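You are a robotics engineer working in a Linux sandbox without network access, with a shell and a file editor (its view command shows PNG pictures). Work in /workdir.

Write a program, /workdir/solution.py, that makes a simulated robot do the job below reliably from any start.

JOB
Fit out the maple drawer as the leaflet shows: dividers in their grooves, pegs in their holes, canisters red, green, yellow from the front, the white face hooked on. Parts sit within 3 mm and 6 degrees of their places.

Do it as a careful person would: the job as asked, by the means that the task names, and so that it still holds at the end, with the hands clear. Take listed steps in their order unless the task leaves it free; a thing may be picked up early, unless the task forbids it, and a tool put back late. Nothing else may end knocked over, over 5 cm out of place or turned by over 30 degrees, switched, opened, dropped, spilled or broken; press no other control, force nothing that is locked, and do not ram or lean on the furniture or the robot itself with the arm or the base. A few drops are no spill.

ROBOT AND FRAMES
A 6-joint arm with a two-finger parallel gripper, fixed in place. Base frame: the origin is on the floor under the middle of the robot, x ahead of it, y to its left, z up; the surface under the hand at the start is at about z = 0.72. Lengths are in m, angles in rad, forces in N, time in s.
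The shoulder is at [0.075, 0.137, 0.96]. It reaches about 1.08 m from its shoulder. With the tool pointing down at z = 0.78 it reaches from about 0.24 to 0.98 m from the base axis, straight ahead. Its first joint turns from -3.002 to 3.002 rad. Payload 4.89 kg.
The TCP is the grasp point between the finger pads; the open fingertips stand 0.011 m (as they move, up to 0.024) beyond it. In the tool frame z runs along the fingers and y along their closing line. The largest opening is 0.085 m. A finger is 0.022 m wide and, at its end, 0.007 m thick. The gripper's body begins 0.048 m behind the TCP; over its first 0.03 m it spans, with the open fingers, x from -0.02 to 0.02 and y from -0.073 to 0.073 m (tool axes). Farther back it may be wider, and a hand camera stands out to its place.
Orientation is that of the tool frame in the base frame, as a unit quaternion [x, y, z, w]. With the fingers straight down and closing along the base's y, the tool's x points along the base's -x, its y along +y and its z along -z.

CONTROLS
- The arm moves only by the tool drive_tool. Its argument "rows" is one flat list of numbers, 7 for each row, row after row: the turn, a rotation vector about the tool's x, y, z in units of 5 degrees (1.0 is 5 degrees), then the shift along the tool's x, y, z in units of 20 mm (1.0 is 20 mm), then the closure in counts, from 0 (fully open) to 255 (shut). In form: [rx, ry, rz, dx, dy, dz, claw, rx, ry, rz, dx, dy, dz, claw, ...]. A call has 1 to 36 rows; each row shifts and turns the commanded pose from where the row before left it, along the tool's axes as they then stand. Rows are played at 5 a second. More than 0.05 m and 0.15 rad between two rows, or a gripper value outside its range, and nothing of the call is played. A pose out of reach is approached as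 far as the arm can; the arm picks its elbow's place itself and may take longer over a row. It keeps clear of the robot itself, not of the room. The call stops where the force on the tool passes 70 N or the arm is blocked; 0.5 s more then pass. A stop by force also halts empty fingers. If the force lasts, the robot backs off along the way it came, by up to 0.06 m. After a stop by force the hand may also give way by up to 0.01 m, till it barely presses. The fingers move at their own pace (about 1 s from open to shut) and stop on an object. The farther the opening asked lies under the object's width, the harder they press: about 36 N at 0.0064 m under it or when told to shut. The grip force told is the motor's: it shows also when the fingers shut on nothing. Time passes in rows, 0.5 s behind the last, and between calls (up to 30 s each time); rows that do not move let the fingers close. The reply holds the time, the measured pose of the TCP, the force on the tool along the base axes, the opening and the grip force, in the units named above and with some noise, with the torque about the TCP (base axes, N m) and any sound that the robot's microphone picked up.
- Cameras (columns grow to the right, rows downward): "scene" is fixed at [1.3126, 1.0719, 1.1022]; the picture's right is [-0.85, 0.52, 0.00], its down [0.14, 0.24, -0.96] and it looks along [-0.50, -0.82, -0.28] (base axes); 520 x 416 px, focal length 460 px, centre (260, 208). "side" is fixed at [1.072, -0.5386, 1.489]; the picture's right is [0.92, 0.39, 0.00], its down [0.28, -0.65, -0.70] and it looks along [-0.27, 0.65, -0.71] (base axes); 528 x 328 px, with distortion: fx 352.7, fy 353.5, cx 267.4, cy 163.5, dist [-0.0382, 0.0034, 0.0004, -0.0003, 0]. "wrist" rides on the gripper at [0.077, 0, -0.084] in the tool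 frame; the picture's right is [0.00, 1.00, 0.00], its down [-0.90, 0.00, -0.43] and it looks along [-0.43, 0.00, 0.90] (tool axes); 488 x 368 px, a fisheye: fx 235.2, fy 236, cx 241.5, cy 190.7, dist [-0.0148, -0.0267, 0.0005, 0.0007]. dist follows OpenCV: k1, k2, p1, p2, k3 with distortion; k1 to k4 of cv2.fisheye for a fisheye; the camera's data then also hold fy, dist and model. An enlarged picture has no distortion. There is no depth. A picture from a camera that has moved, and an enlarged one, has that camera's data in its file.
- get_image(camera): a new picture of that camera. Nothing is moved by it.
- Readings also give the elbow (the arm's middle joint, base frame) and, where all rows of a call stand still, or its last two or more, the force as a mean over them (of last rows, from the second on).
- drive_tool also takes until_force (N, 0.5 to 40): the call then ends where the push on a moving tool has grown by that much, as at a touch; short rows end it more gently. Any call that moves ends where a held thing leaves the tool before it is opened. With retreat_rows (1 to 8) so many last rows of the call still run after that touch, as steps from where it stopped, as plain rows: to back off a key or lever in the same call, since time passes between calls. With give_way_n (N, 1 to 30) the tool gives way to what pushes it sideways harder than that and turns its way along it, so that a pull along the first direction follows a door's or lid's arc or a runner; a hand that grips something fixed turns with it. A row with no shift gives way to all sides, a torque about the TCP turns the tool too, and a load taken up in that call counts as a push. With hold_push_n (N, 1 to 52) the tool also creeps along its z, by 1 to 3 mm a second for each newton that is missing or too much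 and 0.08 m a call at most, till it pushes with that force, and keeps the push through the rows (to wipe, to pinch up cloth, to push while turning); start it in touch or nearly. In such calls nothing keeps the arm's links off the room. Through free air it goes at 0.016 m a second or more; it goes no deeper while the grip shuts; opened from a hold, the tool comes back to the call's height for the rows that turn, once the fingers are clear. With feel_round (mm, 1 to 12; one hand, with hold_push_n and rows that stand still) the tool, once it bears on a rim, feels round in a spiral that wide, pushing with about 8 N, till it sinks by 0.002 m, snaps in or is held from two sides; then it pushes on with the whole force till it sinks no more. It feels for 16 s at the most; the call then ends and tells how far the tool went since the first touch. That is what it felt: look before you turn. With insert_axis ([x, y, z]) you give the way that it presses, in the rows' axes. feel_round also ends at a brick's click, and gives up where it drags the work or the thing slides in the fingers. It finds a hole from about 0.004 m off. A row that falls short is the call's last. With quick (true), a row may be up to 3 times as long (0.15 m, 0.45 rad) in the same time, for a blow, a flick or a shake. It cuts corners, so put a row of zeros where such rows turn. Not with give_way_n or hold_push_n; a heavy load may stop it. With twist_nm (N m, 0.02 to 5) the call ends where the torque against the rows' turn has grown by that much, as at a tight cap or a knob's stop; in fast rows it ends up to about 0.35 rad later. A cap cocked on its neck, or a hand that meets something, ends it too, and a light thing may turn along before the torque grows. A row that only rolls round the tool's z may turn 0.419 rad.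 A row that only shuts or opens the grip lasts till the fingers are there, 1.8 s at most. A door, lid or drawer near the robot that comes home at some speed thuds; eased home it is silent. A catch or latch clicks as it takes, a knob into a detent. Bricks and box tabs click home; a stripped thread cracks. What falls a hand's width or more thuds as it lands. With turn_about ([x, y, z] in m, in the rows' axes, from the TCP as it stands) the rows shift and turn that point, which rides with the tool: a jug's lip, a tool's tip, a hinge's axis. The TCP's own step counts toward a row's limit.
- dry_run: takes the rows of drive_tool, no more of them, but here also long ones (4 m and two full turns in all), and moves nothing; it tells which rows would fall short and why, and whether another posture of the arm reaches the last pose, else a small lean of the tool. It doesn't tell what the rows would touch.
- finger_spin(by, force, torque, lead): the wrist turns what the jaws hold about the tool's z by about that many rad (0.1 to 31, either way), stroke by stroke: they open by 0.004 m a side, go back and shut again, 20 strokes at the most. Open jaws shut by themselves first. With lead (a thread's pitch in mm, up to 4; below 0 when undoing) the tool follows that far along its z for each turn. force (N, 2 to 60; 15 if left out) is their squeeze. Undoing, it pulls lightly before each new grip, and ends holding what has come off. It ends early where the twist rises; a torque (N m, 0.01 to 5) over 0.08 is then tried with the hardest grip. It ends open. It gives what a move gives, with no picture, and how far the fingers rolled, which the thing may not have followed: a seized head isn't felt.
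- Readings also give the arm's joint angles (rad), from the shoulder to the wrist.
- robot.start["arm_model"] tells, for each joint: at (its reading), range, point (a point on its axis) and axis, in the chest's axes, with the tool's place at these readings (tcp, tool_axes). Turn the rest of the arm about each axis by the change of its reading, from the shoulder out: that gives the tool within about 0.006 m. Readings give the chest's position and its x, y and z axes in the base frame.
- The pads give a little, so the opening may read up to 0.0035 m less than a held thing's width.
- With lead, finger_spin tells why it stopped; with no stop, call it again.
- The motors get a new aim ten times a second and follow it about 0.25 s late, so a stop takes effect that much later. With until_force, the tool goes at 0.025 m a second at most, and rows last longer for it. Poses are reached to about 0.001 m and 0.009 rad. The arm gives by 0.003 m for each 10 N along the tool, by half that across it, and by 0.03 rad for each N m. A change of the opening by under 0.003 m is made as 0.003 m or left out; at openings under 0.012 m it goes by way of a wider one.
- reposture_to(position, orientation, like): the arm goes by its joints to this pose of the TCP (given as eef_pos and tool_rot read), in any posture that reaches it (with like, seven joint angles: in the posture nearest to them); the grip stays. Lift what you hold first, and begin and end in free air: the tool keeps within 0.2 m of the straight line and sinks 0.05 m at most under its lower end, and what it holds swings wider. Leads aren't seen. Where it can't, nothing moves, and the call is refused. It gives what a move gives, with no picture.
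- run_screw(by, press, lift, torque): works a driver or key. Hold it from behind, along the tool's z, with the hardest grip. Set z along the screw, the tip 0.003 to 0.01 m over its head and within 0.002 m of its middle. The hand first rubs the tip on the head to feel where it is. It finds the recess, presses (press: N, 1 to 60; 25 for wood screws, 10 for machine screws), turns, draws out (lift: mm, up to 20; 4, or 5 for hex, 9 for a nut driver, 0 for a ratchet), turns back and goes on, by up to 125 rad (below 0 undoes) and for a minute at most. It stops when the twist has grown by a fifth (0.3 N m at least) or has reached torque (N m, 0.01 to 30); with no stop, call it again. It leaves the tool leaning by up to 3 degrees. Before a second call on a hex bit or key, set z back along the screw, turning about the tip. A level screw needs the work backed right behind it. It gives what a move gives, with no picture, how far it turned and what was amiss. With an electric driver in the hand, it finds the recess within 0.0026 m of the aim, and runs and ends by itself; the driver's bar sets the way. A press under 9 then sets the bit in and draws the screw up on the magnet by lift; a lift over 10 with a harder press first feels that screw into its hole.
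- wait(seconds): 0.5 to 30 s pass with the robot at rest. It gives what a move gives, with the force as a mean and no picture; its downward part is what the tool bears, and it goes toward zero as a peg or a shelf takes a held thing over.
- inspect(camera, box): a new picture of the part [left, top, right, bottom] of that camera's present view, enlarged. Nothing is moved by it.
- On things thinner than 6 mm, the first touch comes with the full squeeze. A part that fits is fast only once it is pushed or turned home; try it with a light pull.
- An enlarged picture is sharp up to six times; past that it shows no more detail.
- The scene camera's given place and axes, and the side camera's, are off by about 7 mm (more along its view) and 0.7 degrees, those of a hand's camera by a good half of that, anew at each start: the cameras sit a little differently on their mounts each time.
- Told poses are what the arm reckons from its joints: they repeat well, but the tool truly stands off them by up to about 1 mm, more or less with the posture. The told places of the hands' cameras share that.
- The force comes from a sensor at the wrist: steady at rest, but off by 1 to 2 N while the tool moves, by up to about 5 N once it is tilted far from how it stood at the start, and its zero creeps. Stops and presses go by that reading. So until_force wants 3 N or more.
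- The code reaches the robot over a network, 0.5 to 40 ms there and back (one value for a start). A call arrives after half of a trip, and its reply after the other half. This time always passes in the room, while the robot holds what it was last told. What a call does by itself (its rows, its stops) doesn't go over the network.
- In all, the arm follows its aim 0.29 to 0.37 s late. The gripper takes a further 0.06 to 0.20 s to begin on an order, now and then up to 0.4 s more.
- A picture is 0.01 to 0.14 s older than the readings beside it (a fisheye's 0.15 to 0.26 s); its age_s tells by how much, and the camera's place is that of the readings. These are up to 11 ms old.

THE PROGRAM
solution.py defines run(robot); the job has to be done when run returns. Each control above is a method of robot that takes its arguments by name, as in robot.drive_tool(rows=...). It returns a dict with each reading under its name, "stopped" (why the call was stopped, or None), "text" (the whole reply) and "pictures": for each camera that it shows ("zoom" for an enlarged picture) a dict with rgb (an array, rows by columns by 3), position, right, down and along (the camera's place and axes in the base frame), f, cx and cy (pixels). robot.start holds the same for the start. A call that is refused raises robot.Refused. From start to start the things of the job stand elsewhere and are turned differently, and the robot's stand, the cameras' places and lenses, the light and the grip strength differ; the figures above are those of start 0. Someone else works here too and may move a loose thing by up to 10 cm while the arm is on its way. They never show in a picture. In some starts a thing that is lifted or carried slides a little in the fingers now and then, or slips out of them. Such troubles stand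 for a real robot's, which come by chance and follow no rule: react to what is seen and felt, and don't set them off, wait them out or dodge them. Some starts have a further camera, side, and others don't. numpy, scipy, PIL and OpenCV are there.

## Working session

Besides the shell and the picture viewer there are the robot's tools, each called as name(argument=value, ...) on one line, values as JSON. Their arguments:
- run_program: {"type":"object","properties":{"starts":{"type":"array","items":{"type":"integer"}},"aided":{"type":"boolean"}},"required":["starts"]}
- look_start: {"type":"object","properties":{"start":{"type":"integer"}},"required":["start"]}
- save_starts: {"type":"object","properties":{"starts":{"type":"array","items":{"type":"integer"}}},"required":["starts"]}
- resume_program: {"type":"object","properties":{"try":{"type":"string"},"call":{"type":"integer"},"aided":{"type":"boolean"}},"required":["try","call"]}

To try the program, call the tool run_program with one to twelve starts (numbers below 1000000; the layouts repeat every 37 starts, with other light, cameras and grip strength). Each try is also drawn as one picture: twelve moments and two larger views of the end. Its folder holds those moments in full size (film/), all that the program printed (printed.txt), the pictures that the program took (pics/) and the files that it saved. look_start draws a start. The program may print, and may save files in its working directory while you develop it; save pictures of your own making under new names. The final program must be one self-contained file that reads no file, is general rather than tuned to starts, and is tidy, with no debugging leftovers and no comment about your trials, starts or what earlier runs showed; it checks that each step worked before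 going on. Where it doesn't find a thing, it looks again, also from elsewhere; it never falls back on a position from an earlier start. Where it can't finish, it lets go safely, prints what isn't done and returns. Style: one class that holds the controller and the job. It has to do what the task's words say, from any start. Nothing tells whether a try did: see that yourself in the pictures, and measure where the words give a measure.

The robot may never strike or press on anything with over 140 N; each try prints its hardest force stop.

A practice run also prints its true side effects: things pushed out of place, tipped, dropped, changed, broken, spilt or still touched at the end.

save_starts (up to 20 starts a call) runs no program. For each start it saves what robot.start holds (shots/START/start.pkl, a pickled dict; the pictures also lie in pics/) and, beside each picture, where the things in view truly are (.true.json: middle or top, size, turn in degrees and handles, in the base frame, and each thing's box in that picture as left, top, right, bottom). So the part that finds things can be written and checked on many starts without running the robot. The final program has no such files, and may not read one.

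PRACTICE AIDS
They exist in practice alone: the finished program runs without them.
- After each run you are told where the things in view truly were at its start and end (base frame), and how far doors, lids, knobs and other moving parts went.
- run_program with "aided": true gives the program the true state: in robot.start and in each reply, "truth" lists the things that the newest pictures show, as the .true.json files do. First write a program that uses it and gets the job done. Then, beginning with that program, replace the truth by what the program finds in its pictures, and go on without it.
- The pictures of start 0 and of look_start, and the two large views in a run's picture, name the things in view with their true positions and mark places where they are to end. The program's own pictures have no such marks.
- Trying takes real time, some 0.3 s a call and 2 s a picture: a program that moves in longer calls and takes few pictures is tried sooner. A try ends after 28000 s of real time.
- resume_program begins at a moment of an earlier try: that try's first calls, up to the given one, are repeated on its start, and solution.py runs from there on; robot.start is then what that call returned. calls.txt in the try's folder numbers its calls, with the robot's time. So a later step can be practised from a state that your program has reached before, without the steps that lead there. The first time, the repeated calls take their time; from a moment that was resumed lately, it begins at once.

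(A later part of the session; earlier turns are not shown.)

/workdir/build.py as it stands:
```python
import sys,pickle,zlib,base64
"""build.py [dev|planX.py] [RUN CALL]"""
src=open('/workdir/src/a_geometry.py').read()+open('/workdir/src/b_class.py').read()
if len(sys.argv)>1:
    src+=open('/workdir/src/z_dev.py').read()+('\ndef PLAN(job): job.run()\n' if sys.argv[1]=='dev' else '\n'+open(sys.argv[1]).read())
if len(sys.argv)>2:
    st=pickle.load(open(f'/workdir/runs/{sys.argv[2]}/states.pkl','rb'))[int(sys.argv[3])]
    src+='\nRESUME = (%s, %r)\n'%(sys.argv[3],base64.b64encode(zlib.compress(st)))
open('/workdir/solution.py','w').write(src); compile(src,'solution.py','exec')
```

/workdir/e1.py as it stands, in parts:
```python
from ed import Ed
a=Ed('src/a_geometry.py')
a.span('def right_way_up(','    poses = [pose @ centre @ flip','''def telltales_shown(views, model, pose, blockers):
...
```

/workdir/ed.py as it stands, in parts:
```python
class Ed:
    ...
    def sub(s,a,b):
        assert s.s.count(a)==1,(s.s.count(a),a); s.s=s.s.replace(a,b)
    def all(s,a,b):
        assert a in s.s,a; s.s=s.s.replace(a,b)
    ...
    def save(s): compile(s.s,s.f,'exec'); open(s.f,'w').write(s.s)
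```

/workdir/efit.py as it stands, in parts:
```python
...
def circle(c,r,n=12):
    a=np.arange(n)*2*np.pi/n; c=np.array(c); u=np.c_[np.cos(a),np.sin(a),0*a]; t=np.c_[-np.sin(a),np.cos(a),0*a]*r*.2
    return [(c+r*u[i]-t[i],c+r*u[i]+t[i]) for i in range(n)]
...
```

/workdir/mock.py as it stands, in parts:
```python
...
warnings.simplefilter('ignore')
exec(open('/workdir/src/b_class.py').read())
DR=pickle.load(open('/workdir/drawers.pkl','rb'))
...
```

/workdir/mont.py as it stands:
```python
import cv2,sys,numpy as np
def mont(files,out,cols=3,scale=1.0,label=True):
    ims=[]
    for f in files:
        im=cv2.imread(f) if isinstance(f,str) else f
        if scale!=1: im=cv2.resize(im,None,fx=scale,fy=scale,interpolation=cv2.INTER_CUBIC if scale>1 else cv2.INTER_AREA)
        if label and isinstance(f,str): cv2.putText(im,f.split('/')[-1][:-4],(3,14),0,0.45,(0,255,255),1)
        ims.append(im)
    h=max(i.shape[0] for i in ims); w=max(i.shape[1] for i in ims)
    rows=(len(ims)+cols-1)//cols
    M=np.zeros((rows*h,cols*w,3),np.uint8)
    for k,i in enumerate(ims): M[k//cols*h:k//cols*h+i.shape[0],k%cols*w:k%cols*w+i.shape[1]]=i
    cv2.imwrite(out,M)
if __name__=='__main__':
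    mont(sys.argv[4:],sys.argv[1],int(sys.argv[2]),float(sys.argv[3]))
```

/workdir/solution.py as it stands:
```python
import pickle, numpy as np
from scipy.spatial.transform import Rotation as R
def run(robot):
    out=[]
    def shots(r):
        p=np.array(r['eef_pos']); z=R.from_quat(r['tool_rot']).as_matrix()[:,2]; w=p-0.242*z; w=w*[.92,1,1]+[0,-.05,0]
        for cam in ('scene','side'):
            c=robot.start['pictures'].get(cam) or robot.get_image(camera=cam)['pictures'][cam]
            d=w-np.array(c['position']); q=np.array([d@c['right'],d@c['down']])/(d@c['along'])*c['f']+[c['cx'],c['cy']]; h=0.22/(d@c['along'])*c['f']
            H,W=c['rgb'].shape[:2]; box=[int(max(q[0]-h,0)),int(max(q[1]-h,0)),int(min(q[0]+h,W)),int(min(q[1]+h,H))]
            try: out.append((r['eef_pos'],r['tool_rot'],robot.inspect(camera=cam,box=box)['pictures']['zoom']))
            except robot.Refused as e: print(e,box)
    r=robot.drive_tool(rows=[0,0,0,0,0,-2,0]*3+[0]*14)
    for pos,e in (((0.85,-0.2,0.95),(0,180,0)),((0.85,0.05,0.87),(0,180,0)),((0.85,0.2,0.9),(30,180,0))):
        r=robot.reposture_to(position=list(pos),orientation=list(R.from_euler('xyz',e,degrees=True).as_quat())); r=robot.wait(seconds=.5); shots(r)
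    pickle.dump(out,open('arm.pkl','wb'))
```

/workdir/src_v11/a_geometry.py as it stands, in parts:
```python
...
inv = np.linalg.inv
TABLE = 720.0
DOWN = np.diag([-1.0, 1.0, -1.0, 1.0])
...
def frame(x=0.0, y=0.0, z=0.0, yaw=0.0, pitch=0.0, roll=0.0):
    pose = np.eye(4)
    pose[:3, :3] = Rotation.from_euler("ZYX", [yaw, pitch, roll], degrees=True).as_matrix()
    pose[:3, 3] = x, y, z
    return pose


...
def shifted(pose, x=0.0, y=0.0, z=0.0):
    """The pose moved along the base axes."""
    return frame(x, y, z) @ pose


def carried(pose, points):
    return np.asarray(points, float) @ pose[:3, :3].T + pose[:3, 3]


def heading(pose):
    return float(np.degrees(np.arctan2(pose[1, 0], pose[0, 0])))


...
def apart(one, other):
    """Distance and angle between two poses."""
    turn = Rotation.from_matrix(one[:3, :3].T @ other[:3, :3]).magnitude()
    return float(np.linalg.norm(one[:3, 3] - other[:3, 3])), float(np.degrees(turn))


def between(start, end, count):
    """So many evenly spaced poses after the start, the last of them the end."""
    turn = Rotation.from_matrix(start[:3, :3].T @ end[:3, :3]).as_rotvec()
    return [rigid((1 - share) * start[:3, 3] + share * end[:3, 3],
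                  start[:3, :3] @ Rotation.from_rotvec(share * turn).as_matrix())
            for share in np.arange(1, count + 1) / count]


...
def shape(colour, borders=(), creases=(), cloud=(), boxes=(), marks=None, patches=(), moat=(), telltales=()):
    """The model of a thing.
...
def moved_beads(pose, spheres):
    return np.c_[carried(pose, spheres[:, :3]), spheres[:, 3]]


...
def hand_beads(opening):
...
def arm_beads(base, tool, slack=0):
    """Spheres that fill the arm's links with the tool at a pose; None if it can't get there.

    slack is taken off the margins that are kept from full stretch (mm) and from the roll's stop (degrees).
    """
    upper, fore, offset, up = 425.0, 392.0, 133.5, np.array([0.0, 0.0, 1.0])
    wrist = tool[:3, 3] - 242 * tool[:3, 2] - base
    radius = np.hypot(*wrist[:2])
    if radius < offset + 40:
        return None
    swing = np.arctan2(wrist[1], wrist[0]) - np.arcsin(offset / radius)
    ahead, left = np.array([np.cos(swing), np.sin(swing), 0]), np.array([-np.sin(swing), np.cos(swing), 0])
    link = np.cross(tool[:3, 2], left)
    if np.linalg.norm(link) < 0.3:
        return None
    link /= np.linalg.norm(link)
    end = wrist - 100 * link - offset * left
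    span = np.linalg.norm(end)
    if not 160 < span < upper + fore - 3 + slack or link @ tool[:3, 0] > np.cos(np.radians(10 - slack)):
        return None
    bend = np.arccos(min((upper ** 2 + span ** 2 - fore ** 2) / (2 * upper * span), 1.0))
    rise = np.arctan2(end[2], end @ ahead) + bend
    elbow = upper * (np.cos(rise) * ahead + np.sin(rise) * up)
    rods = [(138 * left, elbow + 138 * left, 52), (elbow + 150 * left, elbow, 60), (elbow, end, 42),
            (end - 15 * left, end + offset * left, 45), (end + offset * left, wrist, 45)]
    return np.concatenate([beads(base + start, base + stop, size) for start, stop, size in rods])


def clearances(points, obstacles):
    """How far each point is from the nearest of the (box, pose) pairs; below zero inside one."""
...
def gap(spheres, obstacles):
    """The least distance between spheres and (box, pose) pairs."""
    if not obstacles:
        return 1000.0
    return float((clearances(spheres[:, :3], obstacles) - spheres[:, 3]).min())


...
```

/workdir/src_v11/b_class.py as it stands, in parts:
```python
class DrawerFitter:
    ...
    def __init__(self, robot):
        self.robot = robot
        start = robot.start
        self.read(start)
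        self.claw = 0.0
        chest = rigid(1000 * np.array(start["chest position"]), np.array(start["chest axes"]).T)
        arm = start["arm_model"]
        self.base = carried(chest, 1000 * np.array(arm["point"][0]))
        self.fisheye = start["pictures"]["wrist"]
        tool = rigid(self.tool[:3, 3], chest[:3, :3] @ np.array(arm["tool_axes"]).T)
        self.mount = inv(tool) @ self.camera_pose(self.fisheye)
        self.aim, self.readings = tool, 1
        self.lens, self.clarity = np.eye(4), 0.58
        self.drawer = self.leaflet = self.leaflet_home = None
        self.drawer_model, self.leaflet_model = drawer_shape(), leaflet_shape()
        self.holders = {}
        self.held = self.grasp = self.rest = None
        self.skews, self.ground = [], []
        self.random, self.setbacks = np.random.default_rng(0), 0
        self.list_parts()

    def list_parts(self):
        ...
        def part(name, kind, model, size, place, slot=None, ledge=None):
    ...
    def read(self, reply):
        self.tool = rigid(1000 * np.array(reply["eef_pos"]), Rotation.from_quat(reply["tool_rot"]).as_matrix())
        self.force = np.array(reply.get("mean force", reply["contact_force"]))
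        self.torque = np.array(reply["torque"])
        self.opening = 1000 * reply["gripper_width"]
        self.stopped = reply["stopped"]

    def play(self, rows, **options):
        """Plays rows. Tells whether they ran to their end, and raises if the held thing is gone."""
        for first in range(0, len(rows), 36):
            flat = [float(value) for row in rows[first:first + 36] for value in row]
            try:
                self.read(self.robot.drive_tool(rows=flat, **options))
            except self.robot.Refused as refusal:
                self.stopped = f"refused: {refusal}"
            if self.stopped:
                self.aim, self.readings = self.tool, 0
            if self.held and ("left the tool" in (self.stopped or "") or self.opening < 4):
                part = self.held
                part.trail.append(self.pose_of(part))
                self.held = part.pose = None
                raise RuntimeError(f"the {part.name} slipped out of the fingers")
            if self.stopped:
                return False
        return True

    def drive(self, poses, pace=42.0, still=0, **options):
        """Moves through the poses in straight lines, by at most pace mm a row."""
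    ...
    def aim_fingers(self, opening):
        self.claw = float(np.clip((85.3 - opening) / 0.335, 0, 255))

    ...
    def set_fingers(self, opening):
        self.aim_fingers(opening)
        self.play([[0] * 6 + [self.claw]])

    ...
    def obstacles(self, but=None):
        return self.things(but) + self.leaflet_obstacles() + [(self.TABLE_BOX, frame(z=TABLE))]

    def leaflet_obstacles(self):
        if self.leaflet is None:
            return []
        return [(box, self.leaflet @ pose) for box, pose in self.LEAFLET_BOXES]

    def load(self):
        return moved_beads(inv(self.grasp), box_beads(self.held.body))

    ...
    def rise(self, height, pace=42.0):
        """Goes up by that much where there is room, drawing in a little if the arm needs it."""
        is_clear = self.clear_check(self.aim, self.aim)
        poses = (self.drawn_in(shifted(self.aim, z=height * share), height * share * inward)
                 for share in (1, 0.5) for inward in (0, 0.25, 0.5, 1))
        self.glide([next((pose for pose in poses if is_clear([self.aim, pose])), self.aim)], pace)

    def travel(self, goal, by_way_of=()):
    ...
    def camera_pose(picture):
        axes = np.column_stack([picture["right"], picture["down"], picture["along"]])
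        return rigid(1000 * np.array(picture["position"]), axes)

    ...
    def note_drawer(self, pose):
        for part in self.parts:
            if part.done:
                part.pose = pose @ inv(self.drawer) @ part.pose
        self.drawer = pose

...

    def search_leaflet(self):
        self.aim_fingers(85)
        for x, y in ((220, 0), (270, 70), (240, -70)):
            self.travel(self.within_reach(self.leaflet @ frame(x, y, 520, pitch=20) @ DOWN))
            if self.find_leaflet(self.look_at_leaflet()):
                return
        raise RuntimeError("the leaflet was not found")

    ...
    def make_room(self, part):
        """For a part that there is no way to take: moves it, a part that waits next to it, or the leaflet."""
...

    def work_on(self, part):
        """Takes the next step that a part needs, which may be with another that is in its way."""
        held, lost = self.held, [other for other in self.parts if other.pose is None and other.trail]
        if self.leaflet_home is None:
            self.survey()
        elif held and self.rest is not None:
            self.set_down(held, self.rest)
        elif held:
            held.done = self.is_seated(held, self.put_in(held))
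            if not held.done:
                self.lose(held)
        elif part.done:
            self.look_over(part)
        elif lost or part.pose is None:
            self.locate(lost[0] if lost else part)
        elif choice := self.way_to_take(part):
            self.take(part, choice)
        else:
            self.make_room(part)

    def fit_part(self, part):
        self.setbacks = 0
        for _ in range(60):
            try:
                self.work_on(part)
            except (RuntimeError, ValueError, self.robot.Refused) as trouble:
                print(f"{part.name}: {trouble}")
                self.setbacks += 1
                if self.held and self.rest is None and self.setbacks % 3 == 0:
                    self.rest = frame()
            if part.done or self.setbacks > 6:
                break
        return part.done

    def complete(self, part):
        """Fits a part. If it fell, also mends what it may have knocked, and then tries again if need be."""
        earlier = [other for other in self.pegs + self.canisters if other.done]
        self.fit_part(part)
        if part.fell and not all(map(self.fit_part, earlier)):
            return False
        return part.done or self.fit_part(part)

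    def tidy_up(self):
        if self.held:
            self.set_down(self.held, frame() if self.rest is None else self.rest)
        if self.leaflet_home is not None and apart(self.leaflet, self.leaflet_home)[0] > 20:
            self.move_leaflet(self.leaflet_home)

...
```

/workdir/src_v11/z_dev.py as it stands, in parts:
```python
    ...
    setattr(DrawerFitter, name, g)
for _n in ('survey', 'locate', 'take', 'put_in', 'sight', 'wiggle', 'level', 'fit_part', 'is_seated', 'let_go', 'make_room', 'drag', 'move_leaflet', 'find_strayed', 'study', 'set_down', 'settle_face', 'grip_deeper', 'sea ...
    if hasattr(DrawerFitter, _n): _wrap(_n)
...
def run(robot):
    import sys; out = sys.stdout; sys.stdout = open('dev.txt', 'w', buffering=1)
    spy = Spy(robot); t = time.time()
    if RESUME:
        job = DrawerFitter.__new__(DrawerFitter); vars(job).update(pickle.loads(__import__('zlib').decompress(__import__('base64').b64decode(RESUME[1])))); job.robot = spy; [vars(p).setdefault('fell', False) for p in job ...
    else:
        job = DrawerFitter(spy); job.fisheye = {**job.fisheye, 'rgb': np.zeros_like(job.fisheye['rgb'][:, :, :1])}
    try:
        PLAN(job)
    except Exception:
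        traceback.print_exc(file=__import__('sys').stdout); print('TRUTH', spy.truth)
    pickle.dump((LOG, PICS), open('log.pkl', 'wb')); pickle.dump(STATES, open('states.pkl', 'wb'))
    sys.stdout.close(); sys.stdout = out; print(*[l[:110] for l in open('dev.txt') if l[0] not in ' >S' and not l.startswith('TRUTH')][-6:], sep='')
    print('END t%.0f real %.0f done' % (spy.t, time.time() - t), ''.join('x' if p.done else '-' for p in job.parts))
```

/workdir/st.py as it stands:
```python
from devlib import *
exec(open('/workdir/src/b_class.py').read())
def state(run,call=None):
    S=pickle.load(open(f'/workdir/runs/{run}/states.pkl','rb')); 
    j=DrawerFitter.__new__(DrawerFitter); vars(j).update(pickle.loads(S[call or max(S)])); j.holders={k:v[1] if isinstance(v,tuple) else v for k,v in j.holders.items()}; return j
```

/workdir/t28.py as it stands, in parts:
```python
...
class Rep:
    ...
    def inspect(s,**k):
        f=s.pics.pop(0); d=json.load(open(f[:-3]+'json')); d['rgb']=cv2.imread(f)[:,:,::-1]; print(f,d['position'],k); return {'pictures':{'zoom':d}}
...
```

```bash
cd /workdir && export OMP_NUM_THREADS=1 OPENBLAS_NUM_THREADS=1 && (python3 mock.py > /tmp/mock_before.txt 2>&1 &) ; sleep 8; python3 - <<'E'
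from ed import Ed
e=Ed('src/a_geometry.py')
e.sub("(end + offset * left, wrist, 45)]","(end + offset * left - 24 * link, wrist, 45)]")
e.save()
e=Ed('src/b_class.py')
e.sub("""        self.random, self.setbacks = np.random.default_rng(0), 0
""","""        self.random, self.setbacks = np.random.default_rng(0), 0
        self.bumps, self.just_bumped = 0, False
""")
e.sub('''Tells whether they ran to their end, and raises if the held thing is gone."""''','''Tells whether they ran to their end, and raises at a bump or if the held thing is gone."""''')
e.sub('''            if self.held and ("left the tool" in (self.stopped or "") or self.opening < 4):''','''            bumped = any(words in self.stopped for words in ("was blocked", "passed its limit"))
            self.bumps, self.just_bumped = self.bumps + bumped, self.just_bumped or bumped
            if self.held and ("left the tool" in self.stopped or self.opening < 4):''')
e.sub('''slipped out of the fingers")
''','''slipped out of the fingers")
            if bumped:
                raise RuntimeError("the arm bumped into something")
''')
e.sub('''self.stopped = reply["stopped"]''','''self.stopped = reply["stopped"] or ""''')
e.sub('''    def search_leaflet(self):
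        self.aim_fingers(85)
''','''    def search_leaflet(self):
        if not self.held:
            self.aim_fingers(85)
''')
e.sub('''    def work_on(self, part):''','''    def take_stock(self):
        """Backs away upward after a bump, and looks where the leaflet stands now."""
        self.rise(max(TABLE + 380 - self.aim[2, 3], 0), pace=20)
        self.search_leaflet()
        self.just_bumped = False

    def work_on(self, part):''')
e.sub('''        elif held and self.rest is not None:
''','''        elif self.just_bumped:
            self.take_stock()
        elif held and self.rest is not None:
''')
e.sub('''        for _ in range(60):
            try:''','''        for _ in range(60):
            if self.setbacks > 6 or self.bumps > 2:
                break
            try:''')
e.sub('''            if part.done or self.setbacks > 6:
''','''            if part.done:
''')
e.sub('''        if part.fell and not all(map(self.fit_part, earlier)):
            return False
        return part.done or self.fit_part(part)
''','''        if self.held or not part.fell:
            return part.done
        return all(map(self.fit_part, earlier)) and (part.done or self.fit_part(part))
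''')
e.sub('''    def tidy_up(self):
''','''    def tidy_up(self):
        if self.just_bumped and self.leaflet_home is not None:
            self.take_stock()
''')
e.save()
e=Ed('src/z_dev.py')
e.sub("job.robot = spy;","job.robot = spy; job.bumps, job.just_bumped = 0, False;")
e.sub("'look_over', 'straighten')","'look_over', 'straighten', 'take_stock')")
e.save()
E
python3 t47.py | head -4; sed -n 60,140p mock.py; python3 mock.py > /tmp/mock_after.txt 2>&1; tail -40 /tmp/mock_before.txt | cut -c1-200 > /tmp/a;  tail -40 /tmp/mock_after.txt | cut -c1-200 > /tmp/b; diff /tmp/a /tmp/b; wc -l /tmp/a
```

```text
[688. -84. 825.] [ 0.    0.64 -0.77] 69/98 57/94 46/90 37/87 30/85 25/84 22/83 21/77 21/70 23/63 25/58 30/54 38/52 48/50 60/50 74/51 89/53
[688. -84. 780.] [ 0.    0.64 -0.77] 79/42 69/31
[686. -82. 824.] [ 0.    0.64 -0.77] 67/96 55/92 45/88 36/85 29/83 24/82 21/81 21/75 20/68 21/61 23/56 28/52 36/50 46/48 58/48 72/49 87/51
[686. -82. 779.] [ 0.    0.64 -0.77] 77/40 67/29
    def put_in(self,part):
        self.step='put'; r=super().put_in(part); self.truth[part.name]=part.pose; return True
    def is_seated(self,*a): return True
    def drag(self,part,tool,shift):
        self.step='drag'; self.aim_fingers(0); self.travel(shifted(tool,z=25)); self.lose(part); self.aim=self.tool=shifted(tool,*shift,25)
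        P=self.truth[part.name]
        for k in range(3): P=phys.settle(part,shifted(P,*shift/3,.5),self.true_obstacles(part))
        self.truth[part.name]=P; part.trail.append(P); self.say('drag',np.round(shift))
def setup(i):
    r=R(); r.start=pickle.load(open(f'/workdir/shots/{i}/start.pkl','rb')); j=Mock(r); L=lay.layout(i); j.robot=None; j.fisheye=None
    j.drawer=DR[i]
    if 'leaflet' in L: c,y,_=L['leaflet'][0]; j.leaflet=frame(c[0],c[1],TABLE,y-90)
    else:
        best=[]
        for cam in ('side','scene'):
            if cam in r.start['pictures']:
                v=mkview(r.start['pictures'][cam]); v.tool=frame(z=5000); best.append(scan(v,j.leaflet_model,j.drawer@frame(-325,0),120,12,count=1)[0])
        j.leaflet=max(best,key=lambda b:b[0])[1]
    j.leaflet_home=j.leaflet; j.ground=[carried(j.leaflet,(-60,0,0)),*carried(j.drawer,corners(j.DRAWER_BOXES[1]))]
    for p in j.canisters: c,y,_=L[p.name][0]; j.note(p,frame(c[0],c[1],TABLE,y-90))
    c,y,_=L['white drawer face'][0]; j.note(j.face,frame(c[0],c[1],TABLE+6,y+180))
    P=np.mean([c for c,_,_ in L.get('walnut cup peg',[])],0); j.holders['peg']=frame(P[0],P[1],TABLE,L['walnut cup peg'][0][1]-90)
    Rk=np.mean([c for n in L if 'divider' in n and 'rack' not in n for c,_,_ in L[n]],0); j.holders['divider']=frame(Rk[0],Rk[1],TABLE,L['long plain divider'][0][1]-90)
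    j.ground+= [q for k in ('peg','divider') for q in carried(j.holders[k],corners(j.HOLDER_BOXES[k][0]))]
    for p in j.dividers+j.pegs: p.pose=j.holders[p.kind]@p.slot
    j.truth={p.name:p.pose for p in j.parts}; j.aim=j.tool=j.drawer@frame(0,-200,300)@DOWN
    j.notes=[]; j.watch=None; j.checking=False; j.worst=(99,''); j.choice=j.target=None; j.step=''
    return j
def layouts():
    import os
    if not os.path.exists('/workdir/layouts.pkl'): pickle.dump([{k:v for k,v in vars(setup(i)).items() if k in ('drawer','leaflet','ground','holders','truth','base','mount')} for i in range(37)],open('/workdir/layouts.pkl','wb'))
    return pickle.load(open('/workdir/layouts.pkl','rb'))
START=pickle.load(open('/workdir/shots/0/start.pkl','rb'))
def fresh(i,k=0):
    """layout i with the first k parts done"""
    r=R(); r.start=START; j=Mock(r); j.fisheye=None; j.robot=SimpleNamespace(Refused=KeyError); vars(j).update(copy.deepcopy(layouts()[i])); j.leaflet_home=j.leaflet
    for n,p in enumerate(j.parts):
        if n<k: p.done=True; j.truth[p.name]=j.drawer@p.place
        p.pose=j.truth[p.name]
    j.aim=j.tool=j.drawer@frame(-20,0,260)@DOWN; j.notes=[]; j.watch=None; j.checking=False; j.worst=(99,''); j.choice=j.target=None; j.step=''
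    return j
def quiet(j,f,*a):
    import io,contextlib; s=io.StringIO()
    with contextlib.redirect_stdout(s): r=f(*a)
    for l in dict.fromkeys(s.getvalue().split('\n')[:-1]): j.say('!',l.split(': ')[-1])
    return r
if __name__=='__main__':
    for i in [int(a) for a in sys.argv[1:]] or range(37):
        t=time.process_time(); j=fresh(i); j.checking=True
        ok=all(quiet(j,j.fit_part,p) for p in j.parts); print(i,ok,'worst %.0f %s'%j.worst,[n for n in j.notes if not n.startswith('take')],'%.0fs'%(time.process_time()-t),flush=True)
1,3c1,3
< 0 True worst 0 put ['leaflet [   0. -280.]', 'hold c67 s47 o85', 'set [-145.  395.   34.] up1.0'] 8s
< 1 True worst 0 put ['leaflet [   0. -240.]', 'hold c40 s43 o85', 'set [-77. 393.  34.] up1.0'] 7s
< 2 True worst 0 put ['hold c22 s35 o85', 'set [-69. 382.  34.] up1.0'] 4s
---
> 0 True worst 0 put ['leaflet [   0. -360.]', 'hold c80 s47 o85', 'set [-145.  395.   34.] up1.0'] 10s
> 1 True worst 0 put ['leaflet [   0. -280.]', 'hold c45 s39 o85', 'set [-77. 393.  34.] up1.0'] 8s
> 2 True worst 0 put ['hold c22 s35 o85', 'set [-69. 382.  34.] up1.0'] 5s
8c8
< 7 True worst 0 put [] 5s
---
> 7 True worst 0 put [] 4s
10,11c10,11
< 9 True worst 0 put ['hold c12 s35 o85', 'set [-209.  296.   34.] up1.0', 'leaflet [   0. -280.]', 'hold c28 s43 o85', 'set [-109.  356.   34.] up1.0'] 8s
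< 10 True worst 0 put ['hold c48 s35 o85', 'set [-50. 378.  34.] up1.0'] 5s
---
> 9 True worst 0 put ['hold c12 s35 o85', 'set [-209.  296.   34.] up1.0', 'leaflet [   0. -280.]', 'hold c28 s43 o85', 'set [-109.  356.   34.] up1.0'] 7s
> 10 True worst 0 put ['hold c48 s35 o85', 'set [-50. 378.  34.] up1.0'] 4s
14c14
< 13 True worst 0 put ['hold c5 s15 o85', 'set [-276.  358.   34.] up1.0', 'leaflet [   0. -280.]', 'hold c22 s47 o85', 'set [-116.  379.   34.] up1.0'] 8s
---
> 13 True worst 0 put ['hold c5 s15 o85', 'set [-276.  358.   34.] up1.0', 'leaflet [   0. -280.]', 'hold c26 s39 o85', 'set [-96. 359.  34.] up1.0'] 8s
16,17c16,17
< 15 True worst 0 put ['leaflet [   0. -280.]', 'hold c26 s43 o85', 'set [-47. 408.  34.] up1.0'] 8s
< 16 True worst 0 put ['leaflet [ -40. -280.]', 'hold c46 s43 o85', 'set [-99. 394.  34.] up1.0'] 7s
---
> 15 True worst 0 put ['leaflet [   0. -280.]', 'hold c26 s43 o85', 'set [-47. 408.  34.] up1.0'] 7s
> 16 True worst 0 put ['leaflet [ -40. -280.]', 'hold c52 s39 o85', 'set [-99. 394.  34.] up1.0'] 7s
23c23
< 22 True worst 0 put ['hold c36 s39 o85', 'set [-95. 387.  34.] up1.0'] 5s
---
> 22 True worst 0 put ['hold c36 s39 o85', 'set [-95. 387.  34.] up1.0'] 4s
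33c33
< 32 True worst 0 put ['hold c25 s39 o85', 'set [-68. 374.  34.] up1.0'] 4s
---
> 32 True worst 0 put ['hold c25 s39 o85', 'set [-68. 374.  34.] up1.0'] 5s
37 /tmp/a
```

```bash
cd /workdir && export OMP_NUM_THREADS=1 OPENBLAS_NUM_THREADS=1 && cat > planS.py <<'E'
def PLAN(job):
    out=[]; peg=job.pegs[3]
    class Stop(Exception): pass
    def glide(poses,pace=42):
        ps=[job.aim]+list(poses)
        for a,b in zip(ps,ps[1:]):
            d,an=apart(a,b)
            for k,s in enumerate(between(a,b,max(1,int(np.ceil(max(d/42,an/7.5)))))):
                job.drive([s],still=2); arm=arm_beads(job.base,s,6); c=clearances(arm[:,:3],job.leaflet_obstacles())-arm[:,3]; i=c.argmin()
                print('gap %.0f bead %d/%d'%(c[i],i,len(c)),np.round(carried(inv(job.leaflet),arm[i,:3])),arm[i,3])
                if k%2==0: out.append((s,job.robot.inspect(camera='scene',box=[0,0,300,300])['pictures']['zoom']))
        raise Stop
    job.glide=glide
    try: job.make_room(peg)
    except Stop: pass
    pickle.dump(out,open('arm2.pkl','wb'))
E
python3 build.py planS.py 034_start60 283
```

```text
(no output)
```

resume_program(try="034_start60", call=283, aided=true)

```text
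start 60: the program ran to its end; ended at 480 s after 0 calls; force stops 0; side effects: none; picture: runs/041_start60/film.png
truly, at the start (base frame, m): long notched divider middle [0.881, -0.199, 0.748], turned 91.0 degrees; long plain divider middle [0.88, -0.159, 0.748], turned 91.0 degrees; long plain divider middle [0.882, -0.239, 0.748], turned 91.0 degrees; short notched divider middle [0.884, -0.319, 0.748], turned 91.0 degrees; short notched divider middle [0.883, -0.279, 0.748], turned 91.0 degrees; walnut cup peg middle [0.734, -0.28, 0.759], turned 94.0 degrees; walnut cup peg middle [0.686, -0.283, 0.759], turned 94.0 degrees; walnut cup peg middle [0.73, -0.226, 0.759], turned 94.0 degrees; walnut cup peg middle [0.683, -0.229, 0.759], turned 94.0 degrees; walnut cup peg middle [0.727, -0.171, 0.759], turned 94.0 degrees; walnut cup peg middle [0.679, -0.174, 0.759], turned 94.0 degrees; red canister middle [0.804, 0.486, 0.754], turned 130.0 degrees; green canister middle [0.704, 0.492, 0.754], turned 98.0 degrees; yellow canister middle [0.911, 0.473, 0.754], turned 69.0 degrees; white drawer face middle [0.776, 0.343, 0.771], turned -168.0 degrees; leaflet middle [0.502, 0.018, 0.853], turned 97.0 degrees
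truly, at the end (base frame, m): long notched divider middle [0.816, -0.012, 0.75], turned 90.0 degrees; long plain divider middle [0.815, 0.054, 0.75], turned 90.0 degrees; long plain divider middle [0.816, 0.117, 0.75], turned 90.0 degrees; short notched divider middle [0.85, -0.012, 0.75], turned 180.0 degrees; short notched divider middle [0.782, -0.013, 0.75], turned 180.0 degrees; walnut cup peg middle [0.734, -0.28, 0.759], turned 94.0 degrees; walnut cup peg middle [0.815, 0.149, 0.763], turned 123.0 degrees; walnut cup peg middle [0.73, -0.226, 0.759], turned 94.0 degrees; walnut cup peg middle [0.877, 0.203, 0.763], turned 120.0 degrees; walnut cup peg middle [0.689, -0.072, 0.728], turned -159.0 degrees; walnut cup peg middle [0.878, 0.149, 0.763], turned 121.0 degrees; red canister middle [0.804, 0.486, 0.754], turned 130.0 degrees; green canister middle [0.704, 0.492, 0.754], turned 98.0 degrees; yellow canister middle [0.911, 0.473, 0.754], turned 69.0 degrees; white drawer face middle [0.776, 0.343, 0.771], turned -168.0 degrees; peg block middle [0.706, -0.227, 0.728], turned 94.0 degrees
Traceback (most recent call last):
AttributeError: Can't get local object 'PLAN.<locals>.glide'

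END t480 real 0 done xxxxxxxx-------
```

```bash
cd /workdir && export OMP_NUM_THREADS=1 OPENBLAS_NUM_THREADS=1 && d=$(ls -d runs/*_start60 | tail -1); grep "gap" $d/dev.txt | tr '\n' ';'; cat > t49.py <<'E'
from st import *
from mont import mont
import glob
j=state('034_start60',283); ims=[]
for T,c in pickle.load(open(sorted(glob.glob('runs/*/arm2.pkl'))[-1],'rb'))[:9]:
    arm=np.r_[arm_beads(j.base,T,6),moved_beads(T,hand_beads(0))]
    k=520/c['rgb'].shape[1]; im=cv2.resize(c['rgb'][:,:,::-1].copy(),None,fx=k,fy=k,interpolation=cv2.INTER_CUBIC)
    P=j.camera_pose(c); s=carried(inv(P),arm[:,:3]); u=k*(s[:,:2]/s[:,2:]*c['f']+[c['cx'],c['cy']]); m=np.zeros(im.shape[:2],np.uint8)
    for a,d,r in zip(u,s[:,2],arm[:,3]): cv2.circle(m,tuple(int(v) for v in a),int(k*r*c['f']/d),255,-1)
    cv2.drawContours(im,cv2.findContours(m,cv2.RETR_LIST,cv2.CHAIN_APPROX_NONE)[0],-1,(0,255,0),1)
    s=carried(inv(P)@j.leaflet,[(-56.5,-210,263),(96.5,-210,2),(96.5,210,2),(-56.5,210,263)]); cv2.polylines(im,[np.int32(k*(s[:,:2]/s[:,2:]*c['f']+[c['cx'],c['cy']]))],True,(0,0,255),1)
    ims.append(im[:400])
mont(ims,'view/a.png',3)
E
python3 t49.py
```

```text
Traceback (most recent call last):
  File "/workdir/t49.py", line 5, in <module>
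    for T,c in pickle.load(open(sorted(glob.glob('runs/*/arm2.pkl'))[-1],'rb'))[:9]:
                                ~~~~~~~~~~~~~~~~~~~~~~~~~~~~~~~~~~~~^^^^
IndexError: list index out of range
```

View /workdir/view/a.png

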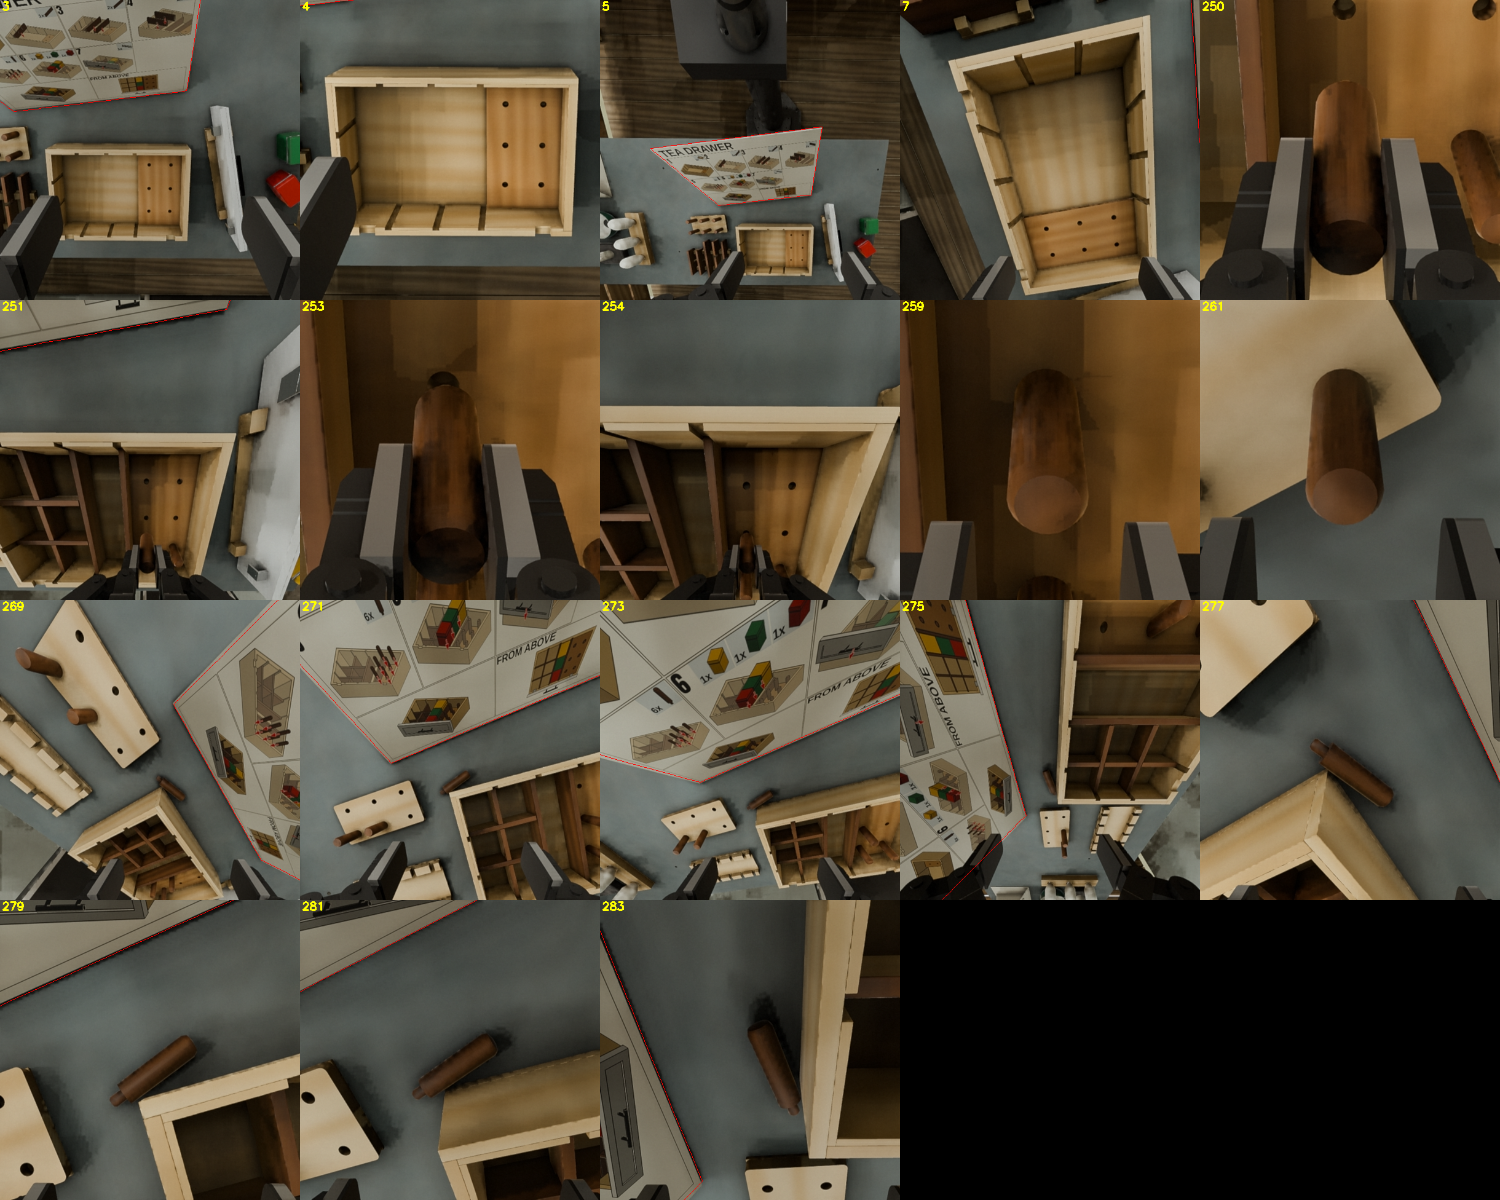

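```bash
cd /workdir && sed -i 's/    job.glide=glide/    DrawerFitter.glide=lambda s,*a,**k: glide(*a,**k)/' planS.py && python3 build.py planS.py 034_start60 283
```

```text
(no output)
```

resume_program(try="034_start60", call=283)

```text
start 60: the program ran to its end; ended at 512 s after 30 calls; force stops 0; side effects: none; picture: runs/042_start60/film.png
truly, at the start (base frame, m): long notched divider middle [0.881, -0.199, 0.748], turned 91.0 degrees; long plain divider middle [0.88, -0.159, 0.748], turned 91.0 degrees; long plain divider middle [0.882, -0.239, 0.748], turned 91.0 degrees; short notched divider middle [0.884, -0.319, 0.748], turned 91.0 degrees; short notched divider middle [0.883, -0.279, 0.748], turned 91.0 degrees; walnut cup peg middle [0.734, -0.28, 0.759], turned 94.0 degrees; walnut cup peg middle [0.686, -0.283, 0.759], turned 94.0 degrees; walnut cup peg middle [0.73, -0.226, 0.759], turned 94.0 degrees; walnut cup peg middle [0.683, -0.229, 0.759], turned 94.0 degrees; walnut cup peg middle [0.727, -0.171, 0.759], turned 94.0 degrees; walnut cup peg middle [0.679, -0.174, 0.759], turned 94.0 degrees; red canister middle [0.804, 0.486, 0.754], turned 130.0 degrees; green canister middle [0.704, 0.492, 0.754], turned 98.0 degrees; yellow canister middle [0.911, 0.473, 0.754], turned 69.0 degrees; white drawer face middle [0.776, 0.343, 0.771], turned -168.0 degrees; leaflet middle [0.502, 0.018, 0.853], turned 97.0 degrees
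truly, at the end (base frame, m): long notched divider middle [0.816, -0.012, 0.75], turned 90.0 degrees; long plain divider middle [0.815, 0.054, 0.75], turned 90.0 degrees; long plain divider middle [0.816, 0.117, 0.75], turned 90.0 degrees; short notched divider middle [0.85, -0.012, 0.75], turned 180.0 degrees; short notched divider middle [0.782, -0.013, 0.75], turned 180.0 degrees; walnut cup peg middle [0.734, -0.28, 0.759], turned 94.0 degrees; walnut cup peg middle [0.815, 0.149, 0.763], turned 123.0 degrees; walnut cup peg middle [0.73, -0.226, 0.759], turned 94.0 degrees; walnut cup peg middle [0.877, 0.203, 0.763], turned 120.0 degrees; walnut cup peg middle [0.689, -0.072, 0.728], turned -159.0 degrees; walnut cup peg middle [0.878, 0.149, 0.763], turned 121.0 degrees; red canister middle [0.804, 0.486, 0.754], turned 130.0 degrees; green canister middle [0.704, 0.492, 0.754], turned 98.0 degrees; yellow canister middle [0.911, 0.473, 0.754], turned 69.0 degrees; white drawer face middle [0.776, 0.343, 0.771], turned -168.0 degrees; peg block middle [0.706, -0.227, 0.728], turned 94.0 degrees
gap 48 bead 41/51 [   1. -243.  328.] 45.0
gap 60 bead 41/51 [  11. -256.  329.] 45.0
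gap 74 bead 41/51 [  23. -268.  330.] 45.0
gap 89 bead 41/51 [  37. -279.  330.] 45.0
gap 79 bead 41/51 [  37. -279.  308.] 45.0
gap 69 bead 34/51 [ -42. -292.  336.] 42.0

END t512 real 49 done xxxxxxxx-------
```

```bash
cd /workdir && export OMP_NUM_THREADS=1 OPENBLAS_NUM_THREADS=1 && d=$(ls -d runs/*_start60 | tail -1); grep "gap" $d/dev.txt | tr '\n' ';'; python3 t49.py
```

```text
gap 69 bead 38/51 [  22. -166.  345.] 45.0;gap 57 bead 38/51 [   7. -173.  342.] 45.0;gap 46 bead 38/51 [  -6. -181.  339.] 45.0;gap 37 bead 38/51 [ -19. -189.  336.] 45.0;gap 30 bead 38/51 [ -30. -198.  333.] 45.0;gap 25 bead 38/51 [ -40. -208.  331.] 45.0;gap 22 bead 38/51 [ -48. -219.  329.] 45.0;gap 21 bead 39/51 [ -41. -209.  327.] 45.0;gap 21 bead 39/51 [ -44. -220.  326.] 45.0;gap 23 bead 39/51 [ -46. -232.  326.] 45.0;gap 25 bead 40/51 [ -31. -225.  326.] 45.0;gap 30 bead 40/51 [ -27. -237.  326.] 45.0;gap 38 bead 40/51 [ -22. -250.  327.] 45.0;gap 48 bead 41/51 [   1. -243.  328.] 45.0;gap 60 bead 41/51 [  11. -256.  329.] 45.0;gap 74 bead 41/51 [  23. -268.  330.] 45.0;gap 89 bead 41/51 [  37. -279.  330.] 45.0;gap 79 bead 41/51 [  37. -279.  308.] 45.0;gap 69 bead 34/51 [ -42. -292.  336.] 42.0;
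```

View /workdir/view/a.png

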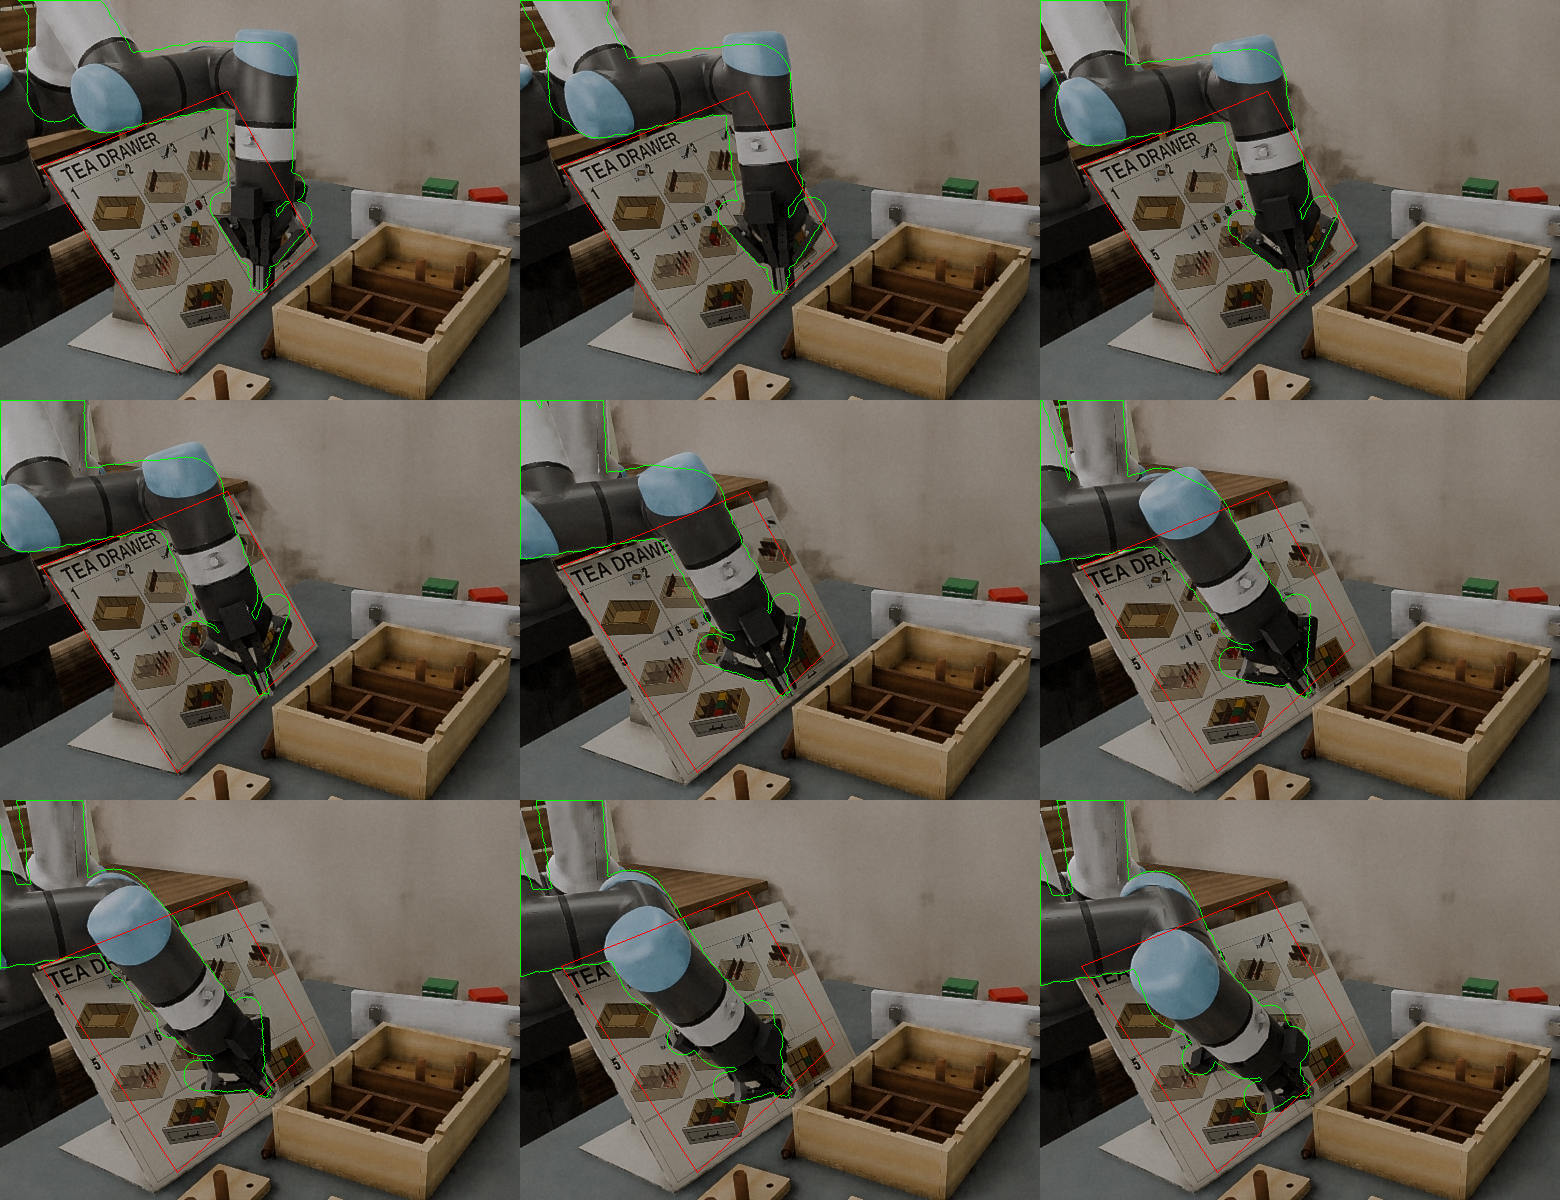

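```bash
cd /workdir && export OMP_NUM_THREADS=1 OPENBLAS_NUM_THREADS=1 && cat > planS.py <<'E'
def PLAN(job):
    def near(T):
        arm=arm_beads(job.base,T,6); c=clearances(arm[:,:3],job.leaflet_obstacles())-arm[:,3]; i=c.argmin(); return c[i],i,np.round(carried(inv(job.leaflet),arm[i,:3]))
    job.aim_fingers(0); job.set_fingers(0); ref=None
    for x,y,pitch,roll in ((560,120,0,0),(575,60,0,12),(760,150,-20,0),(880,150,-30,0),(620,100,0,-20)):
        T=frame(x,y,1000,0,pitch,roll)@DOWN
        if arm_beads(job.base,T) is None: print('no reach',x); continue
        while near(T)[0]>44 and T[2,3]>780: T=shifted(T,z=-1)
        hg=gap(moved_beads(T,hand_beads(0)),job.obstacles())
        print('CONFIG',x,y,pitch,roll,'z %.0f'%T[2,3],near(T),'hand',hg)
        if hg<25 or near(T)[0]>46: continue
        job.travel(shifted(T,z=40)); job.glide([T]); row=''
        try:
            while near(job.aim)[0]>-2 and gap(moved_beads(job.aim,hand_beads(0)),job.obstacles())>8:
                job.drive([shifted(job.aim,z=-3)],still=2); d=(job.tool-job.aim)[:3,3]
                row+=' %.0f:%.1f'%(near(job.aim)[0],np.linalg.norm(d))
                if np.linalg.norm(d)>2.5: break
        except RuntimeError as e: row+=' '+job.stopped[:70]
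        print('RESULT',row,near(job.aim)); job.drive([shifted(job.aim,z=90)]); old=job.leaflet; job.search_leaflet(); print('MOVED',np.round((inv(old)@job.leaflet)[:2,3]),'%.1f'%heading(inv(old)@job.leaflet)); job.aim_fingers(0); job.set_fingers(0)
E
python3 build.py planS.py 034_start60 283
```

```text
(no output)
```

resume_program(try="034_start60", call=283)

```text
start 60: the program ran to its end; ended at 514 s after 23 calls; force stops 0; side effects: none; picture: runs/043_start60/film.png
truly, at the start (base frame, m): long notched divider middle [0.881, -0.199, 0.748], turned 91.0 degrees; long plain divider middle [0.88, -0.159, 0.748], turned 91.0 degrees; long plain divider middle [0.882, -0.239, 0.748], turned 91.0 degrees; short notched divider middle [0.884, -0.319, 0.748], turned 91.0 degrees; short notched divider middle [0.883, -0.279, 0.748], turned 91.0 degrees; walnut cup peg middle [0.734, -0.28, 0.759], turned 94.0 degrees; walnut cup peg middle [0.686, -0.283, 0.759], turned 94.0 degrees; walnut cup peg middle [0.73, -0.226, 0.759], turned 94.0 degrees; walnut cup peg middle [0.683, -0.229, 0.759], turned 94.0 degrees; walnut cup peg middle [0.727, -0.171, 0.759], turned 94.0 degrees; walnut cup peg middle [0.679, -0.174, 0.759], turned 94.0 degrees; red canister middle [0.804, 0.486, 0.754], turned 130.0 degrees; green canister middle [0.704, 0.492, 0.754], turned 98.0 degrees; yellow canister middle [0.911, 0.473, 0.754], turned 69.0 degrees; white drawer face middle [0.776, 0.343, 0.771], turned -168.0 degrees; leaflet middle [0.502, 0.018, 0.853], turned 97.0 degrees
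truly, at the end (base frame, m): long notched divider middle [0.816, -0.012, 0.75], turned 90.0 degrees; long plain divider middle [0.815, 0.054, 0.75], turned 90.0 degrees; long plain divider middle [0.816, 0.117, 0.75], turned 90.0 degrees; short notched divider middle [0.85, -0.012, 0.75], turned 180.0 degrees; short notched divider middle [0.782, -0.013, 0.75], turned 180.0 degrees; walnut cup peg middle [0.734, -0.28, 0.759], turned 94.0 degrees; walnut cup peg middle [0.815, 0.149, 0.763], turned 123.0 degrees; walnut cup peg middle [0.73, -0.226, 0.759], turned 94.0 degrees; walnut cup peg middle [0.877, 0.203, 0.763], turned 120.0 degrees; walnut cup peg middle [0.689, -0.072, 0.728], turned -159.0 degrees; walnut cup peg middle [0.878, 0.149, 0.763], turned 121.0 degrees; red canister middle [0.804, 0.486, 0.754], turned 130.0 degrees; green canister middle [0.704, 0.492, 0.754], turned 98.0 degrees; yellow canister middle [0.911, 0.473, 0.754], turned 69.0 degrees; white drawer face middle [0.776, 0.343, 0.771], turned -168.0 degrees
CONFIG 575 60 0 12 z 830 (np.float64(43.09671508993374), np.int64(40), array([-57., -76., 351.])) hand -4.2547CONFIG 760 150 -20 0 z 780 (np.float64(57.10074954895451), np.int64(45), array([ 73., 120., 244.])) hand 13.85CONFIG 880 150 -30 0 z 780 (np.float64(88.61463499903434), np.int64(29), array([ 33., -12., 357.])) hand -9.53CONFIG 620 100 0 -20 z 809 (np.float64(43.81795892918336), np.int64(45), array([ 12., 152., 319.])) hand 31.18RESULT  42:0.5 40:0.6 38:0.6 37:0.4 35:0.7 34:0.7 32:0.6 31:0.5 29:0.7 28:0.6 26:0.4 25:0.5 23:0.8 22:0.5 20:0MOVED [0. 0.] -0.2

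END t514 real 29 done xxxxxxxx-------
```

```bash
cd /workdir && d=$(ls -d runs/*_start60 | tail -1); grep "CONFIG\|RESULT\|MOVED\|reach\|Error" $d/dev.txt
```

```text
CONFIG 560 120 0 0 z 830 (np.float64(43.31103134855617), np.int64(45), array([-54., 111., 351.])) hand -7.958055866517842
CONFIG 575 60 0 12 z 830 (np.float64(43.09671508993374), np.int64(40), array([-57., -76., 351.])) hand -4.254746972514582
CONFIG 760 150 -20 0 z 780 (np.float64(57.10074954895451), np.int64(45), array([ 73., 120., 244.])) hand 13.85687105483018
CONFIG 880 150 -30 0 z 780 (np.float64(88.61463499903434), np.int64(29), array([ 33., -12., 357.])) hand -9.531480787478253
CONFIG 620 100 0 -20 z 809 (np.float64(43.81795892918336), np.int64(45), array([ 12., 152., 319.])) hand 31.18281668019722
RESULT  42:0.5 40:0.6 38:0.6 37:0.4 35:0.7 34:0.7 32:0.6 31:0.5 29:0.7 28:0.6 26:0.4 25:0.5 23:0.8 22:0.5 20:0.7 18:0.6 (np.float64(18.4980766245001), np.int64(45), array([ 12., 152., 271.]))
MOVED [0. 0.] -0.2
```

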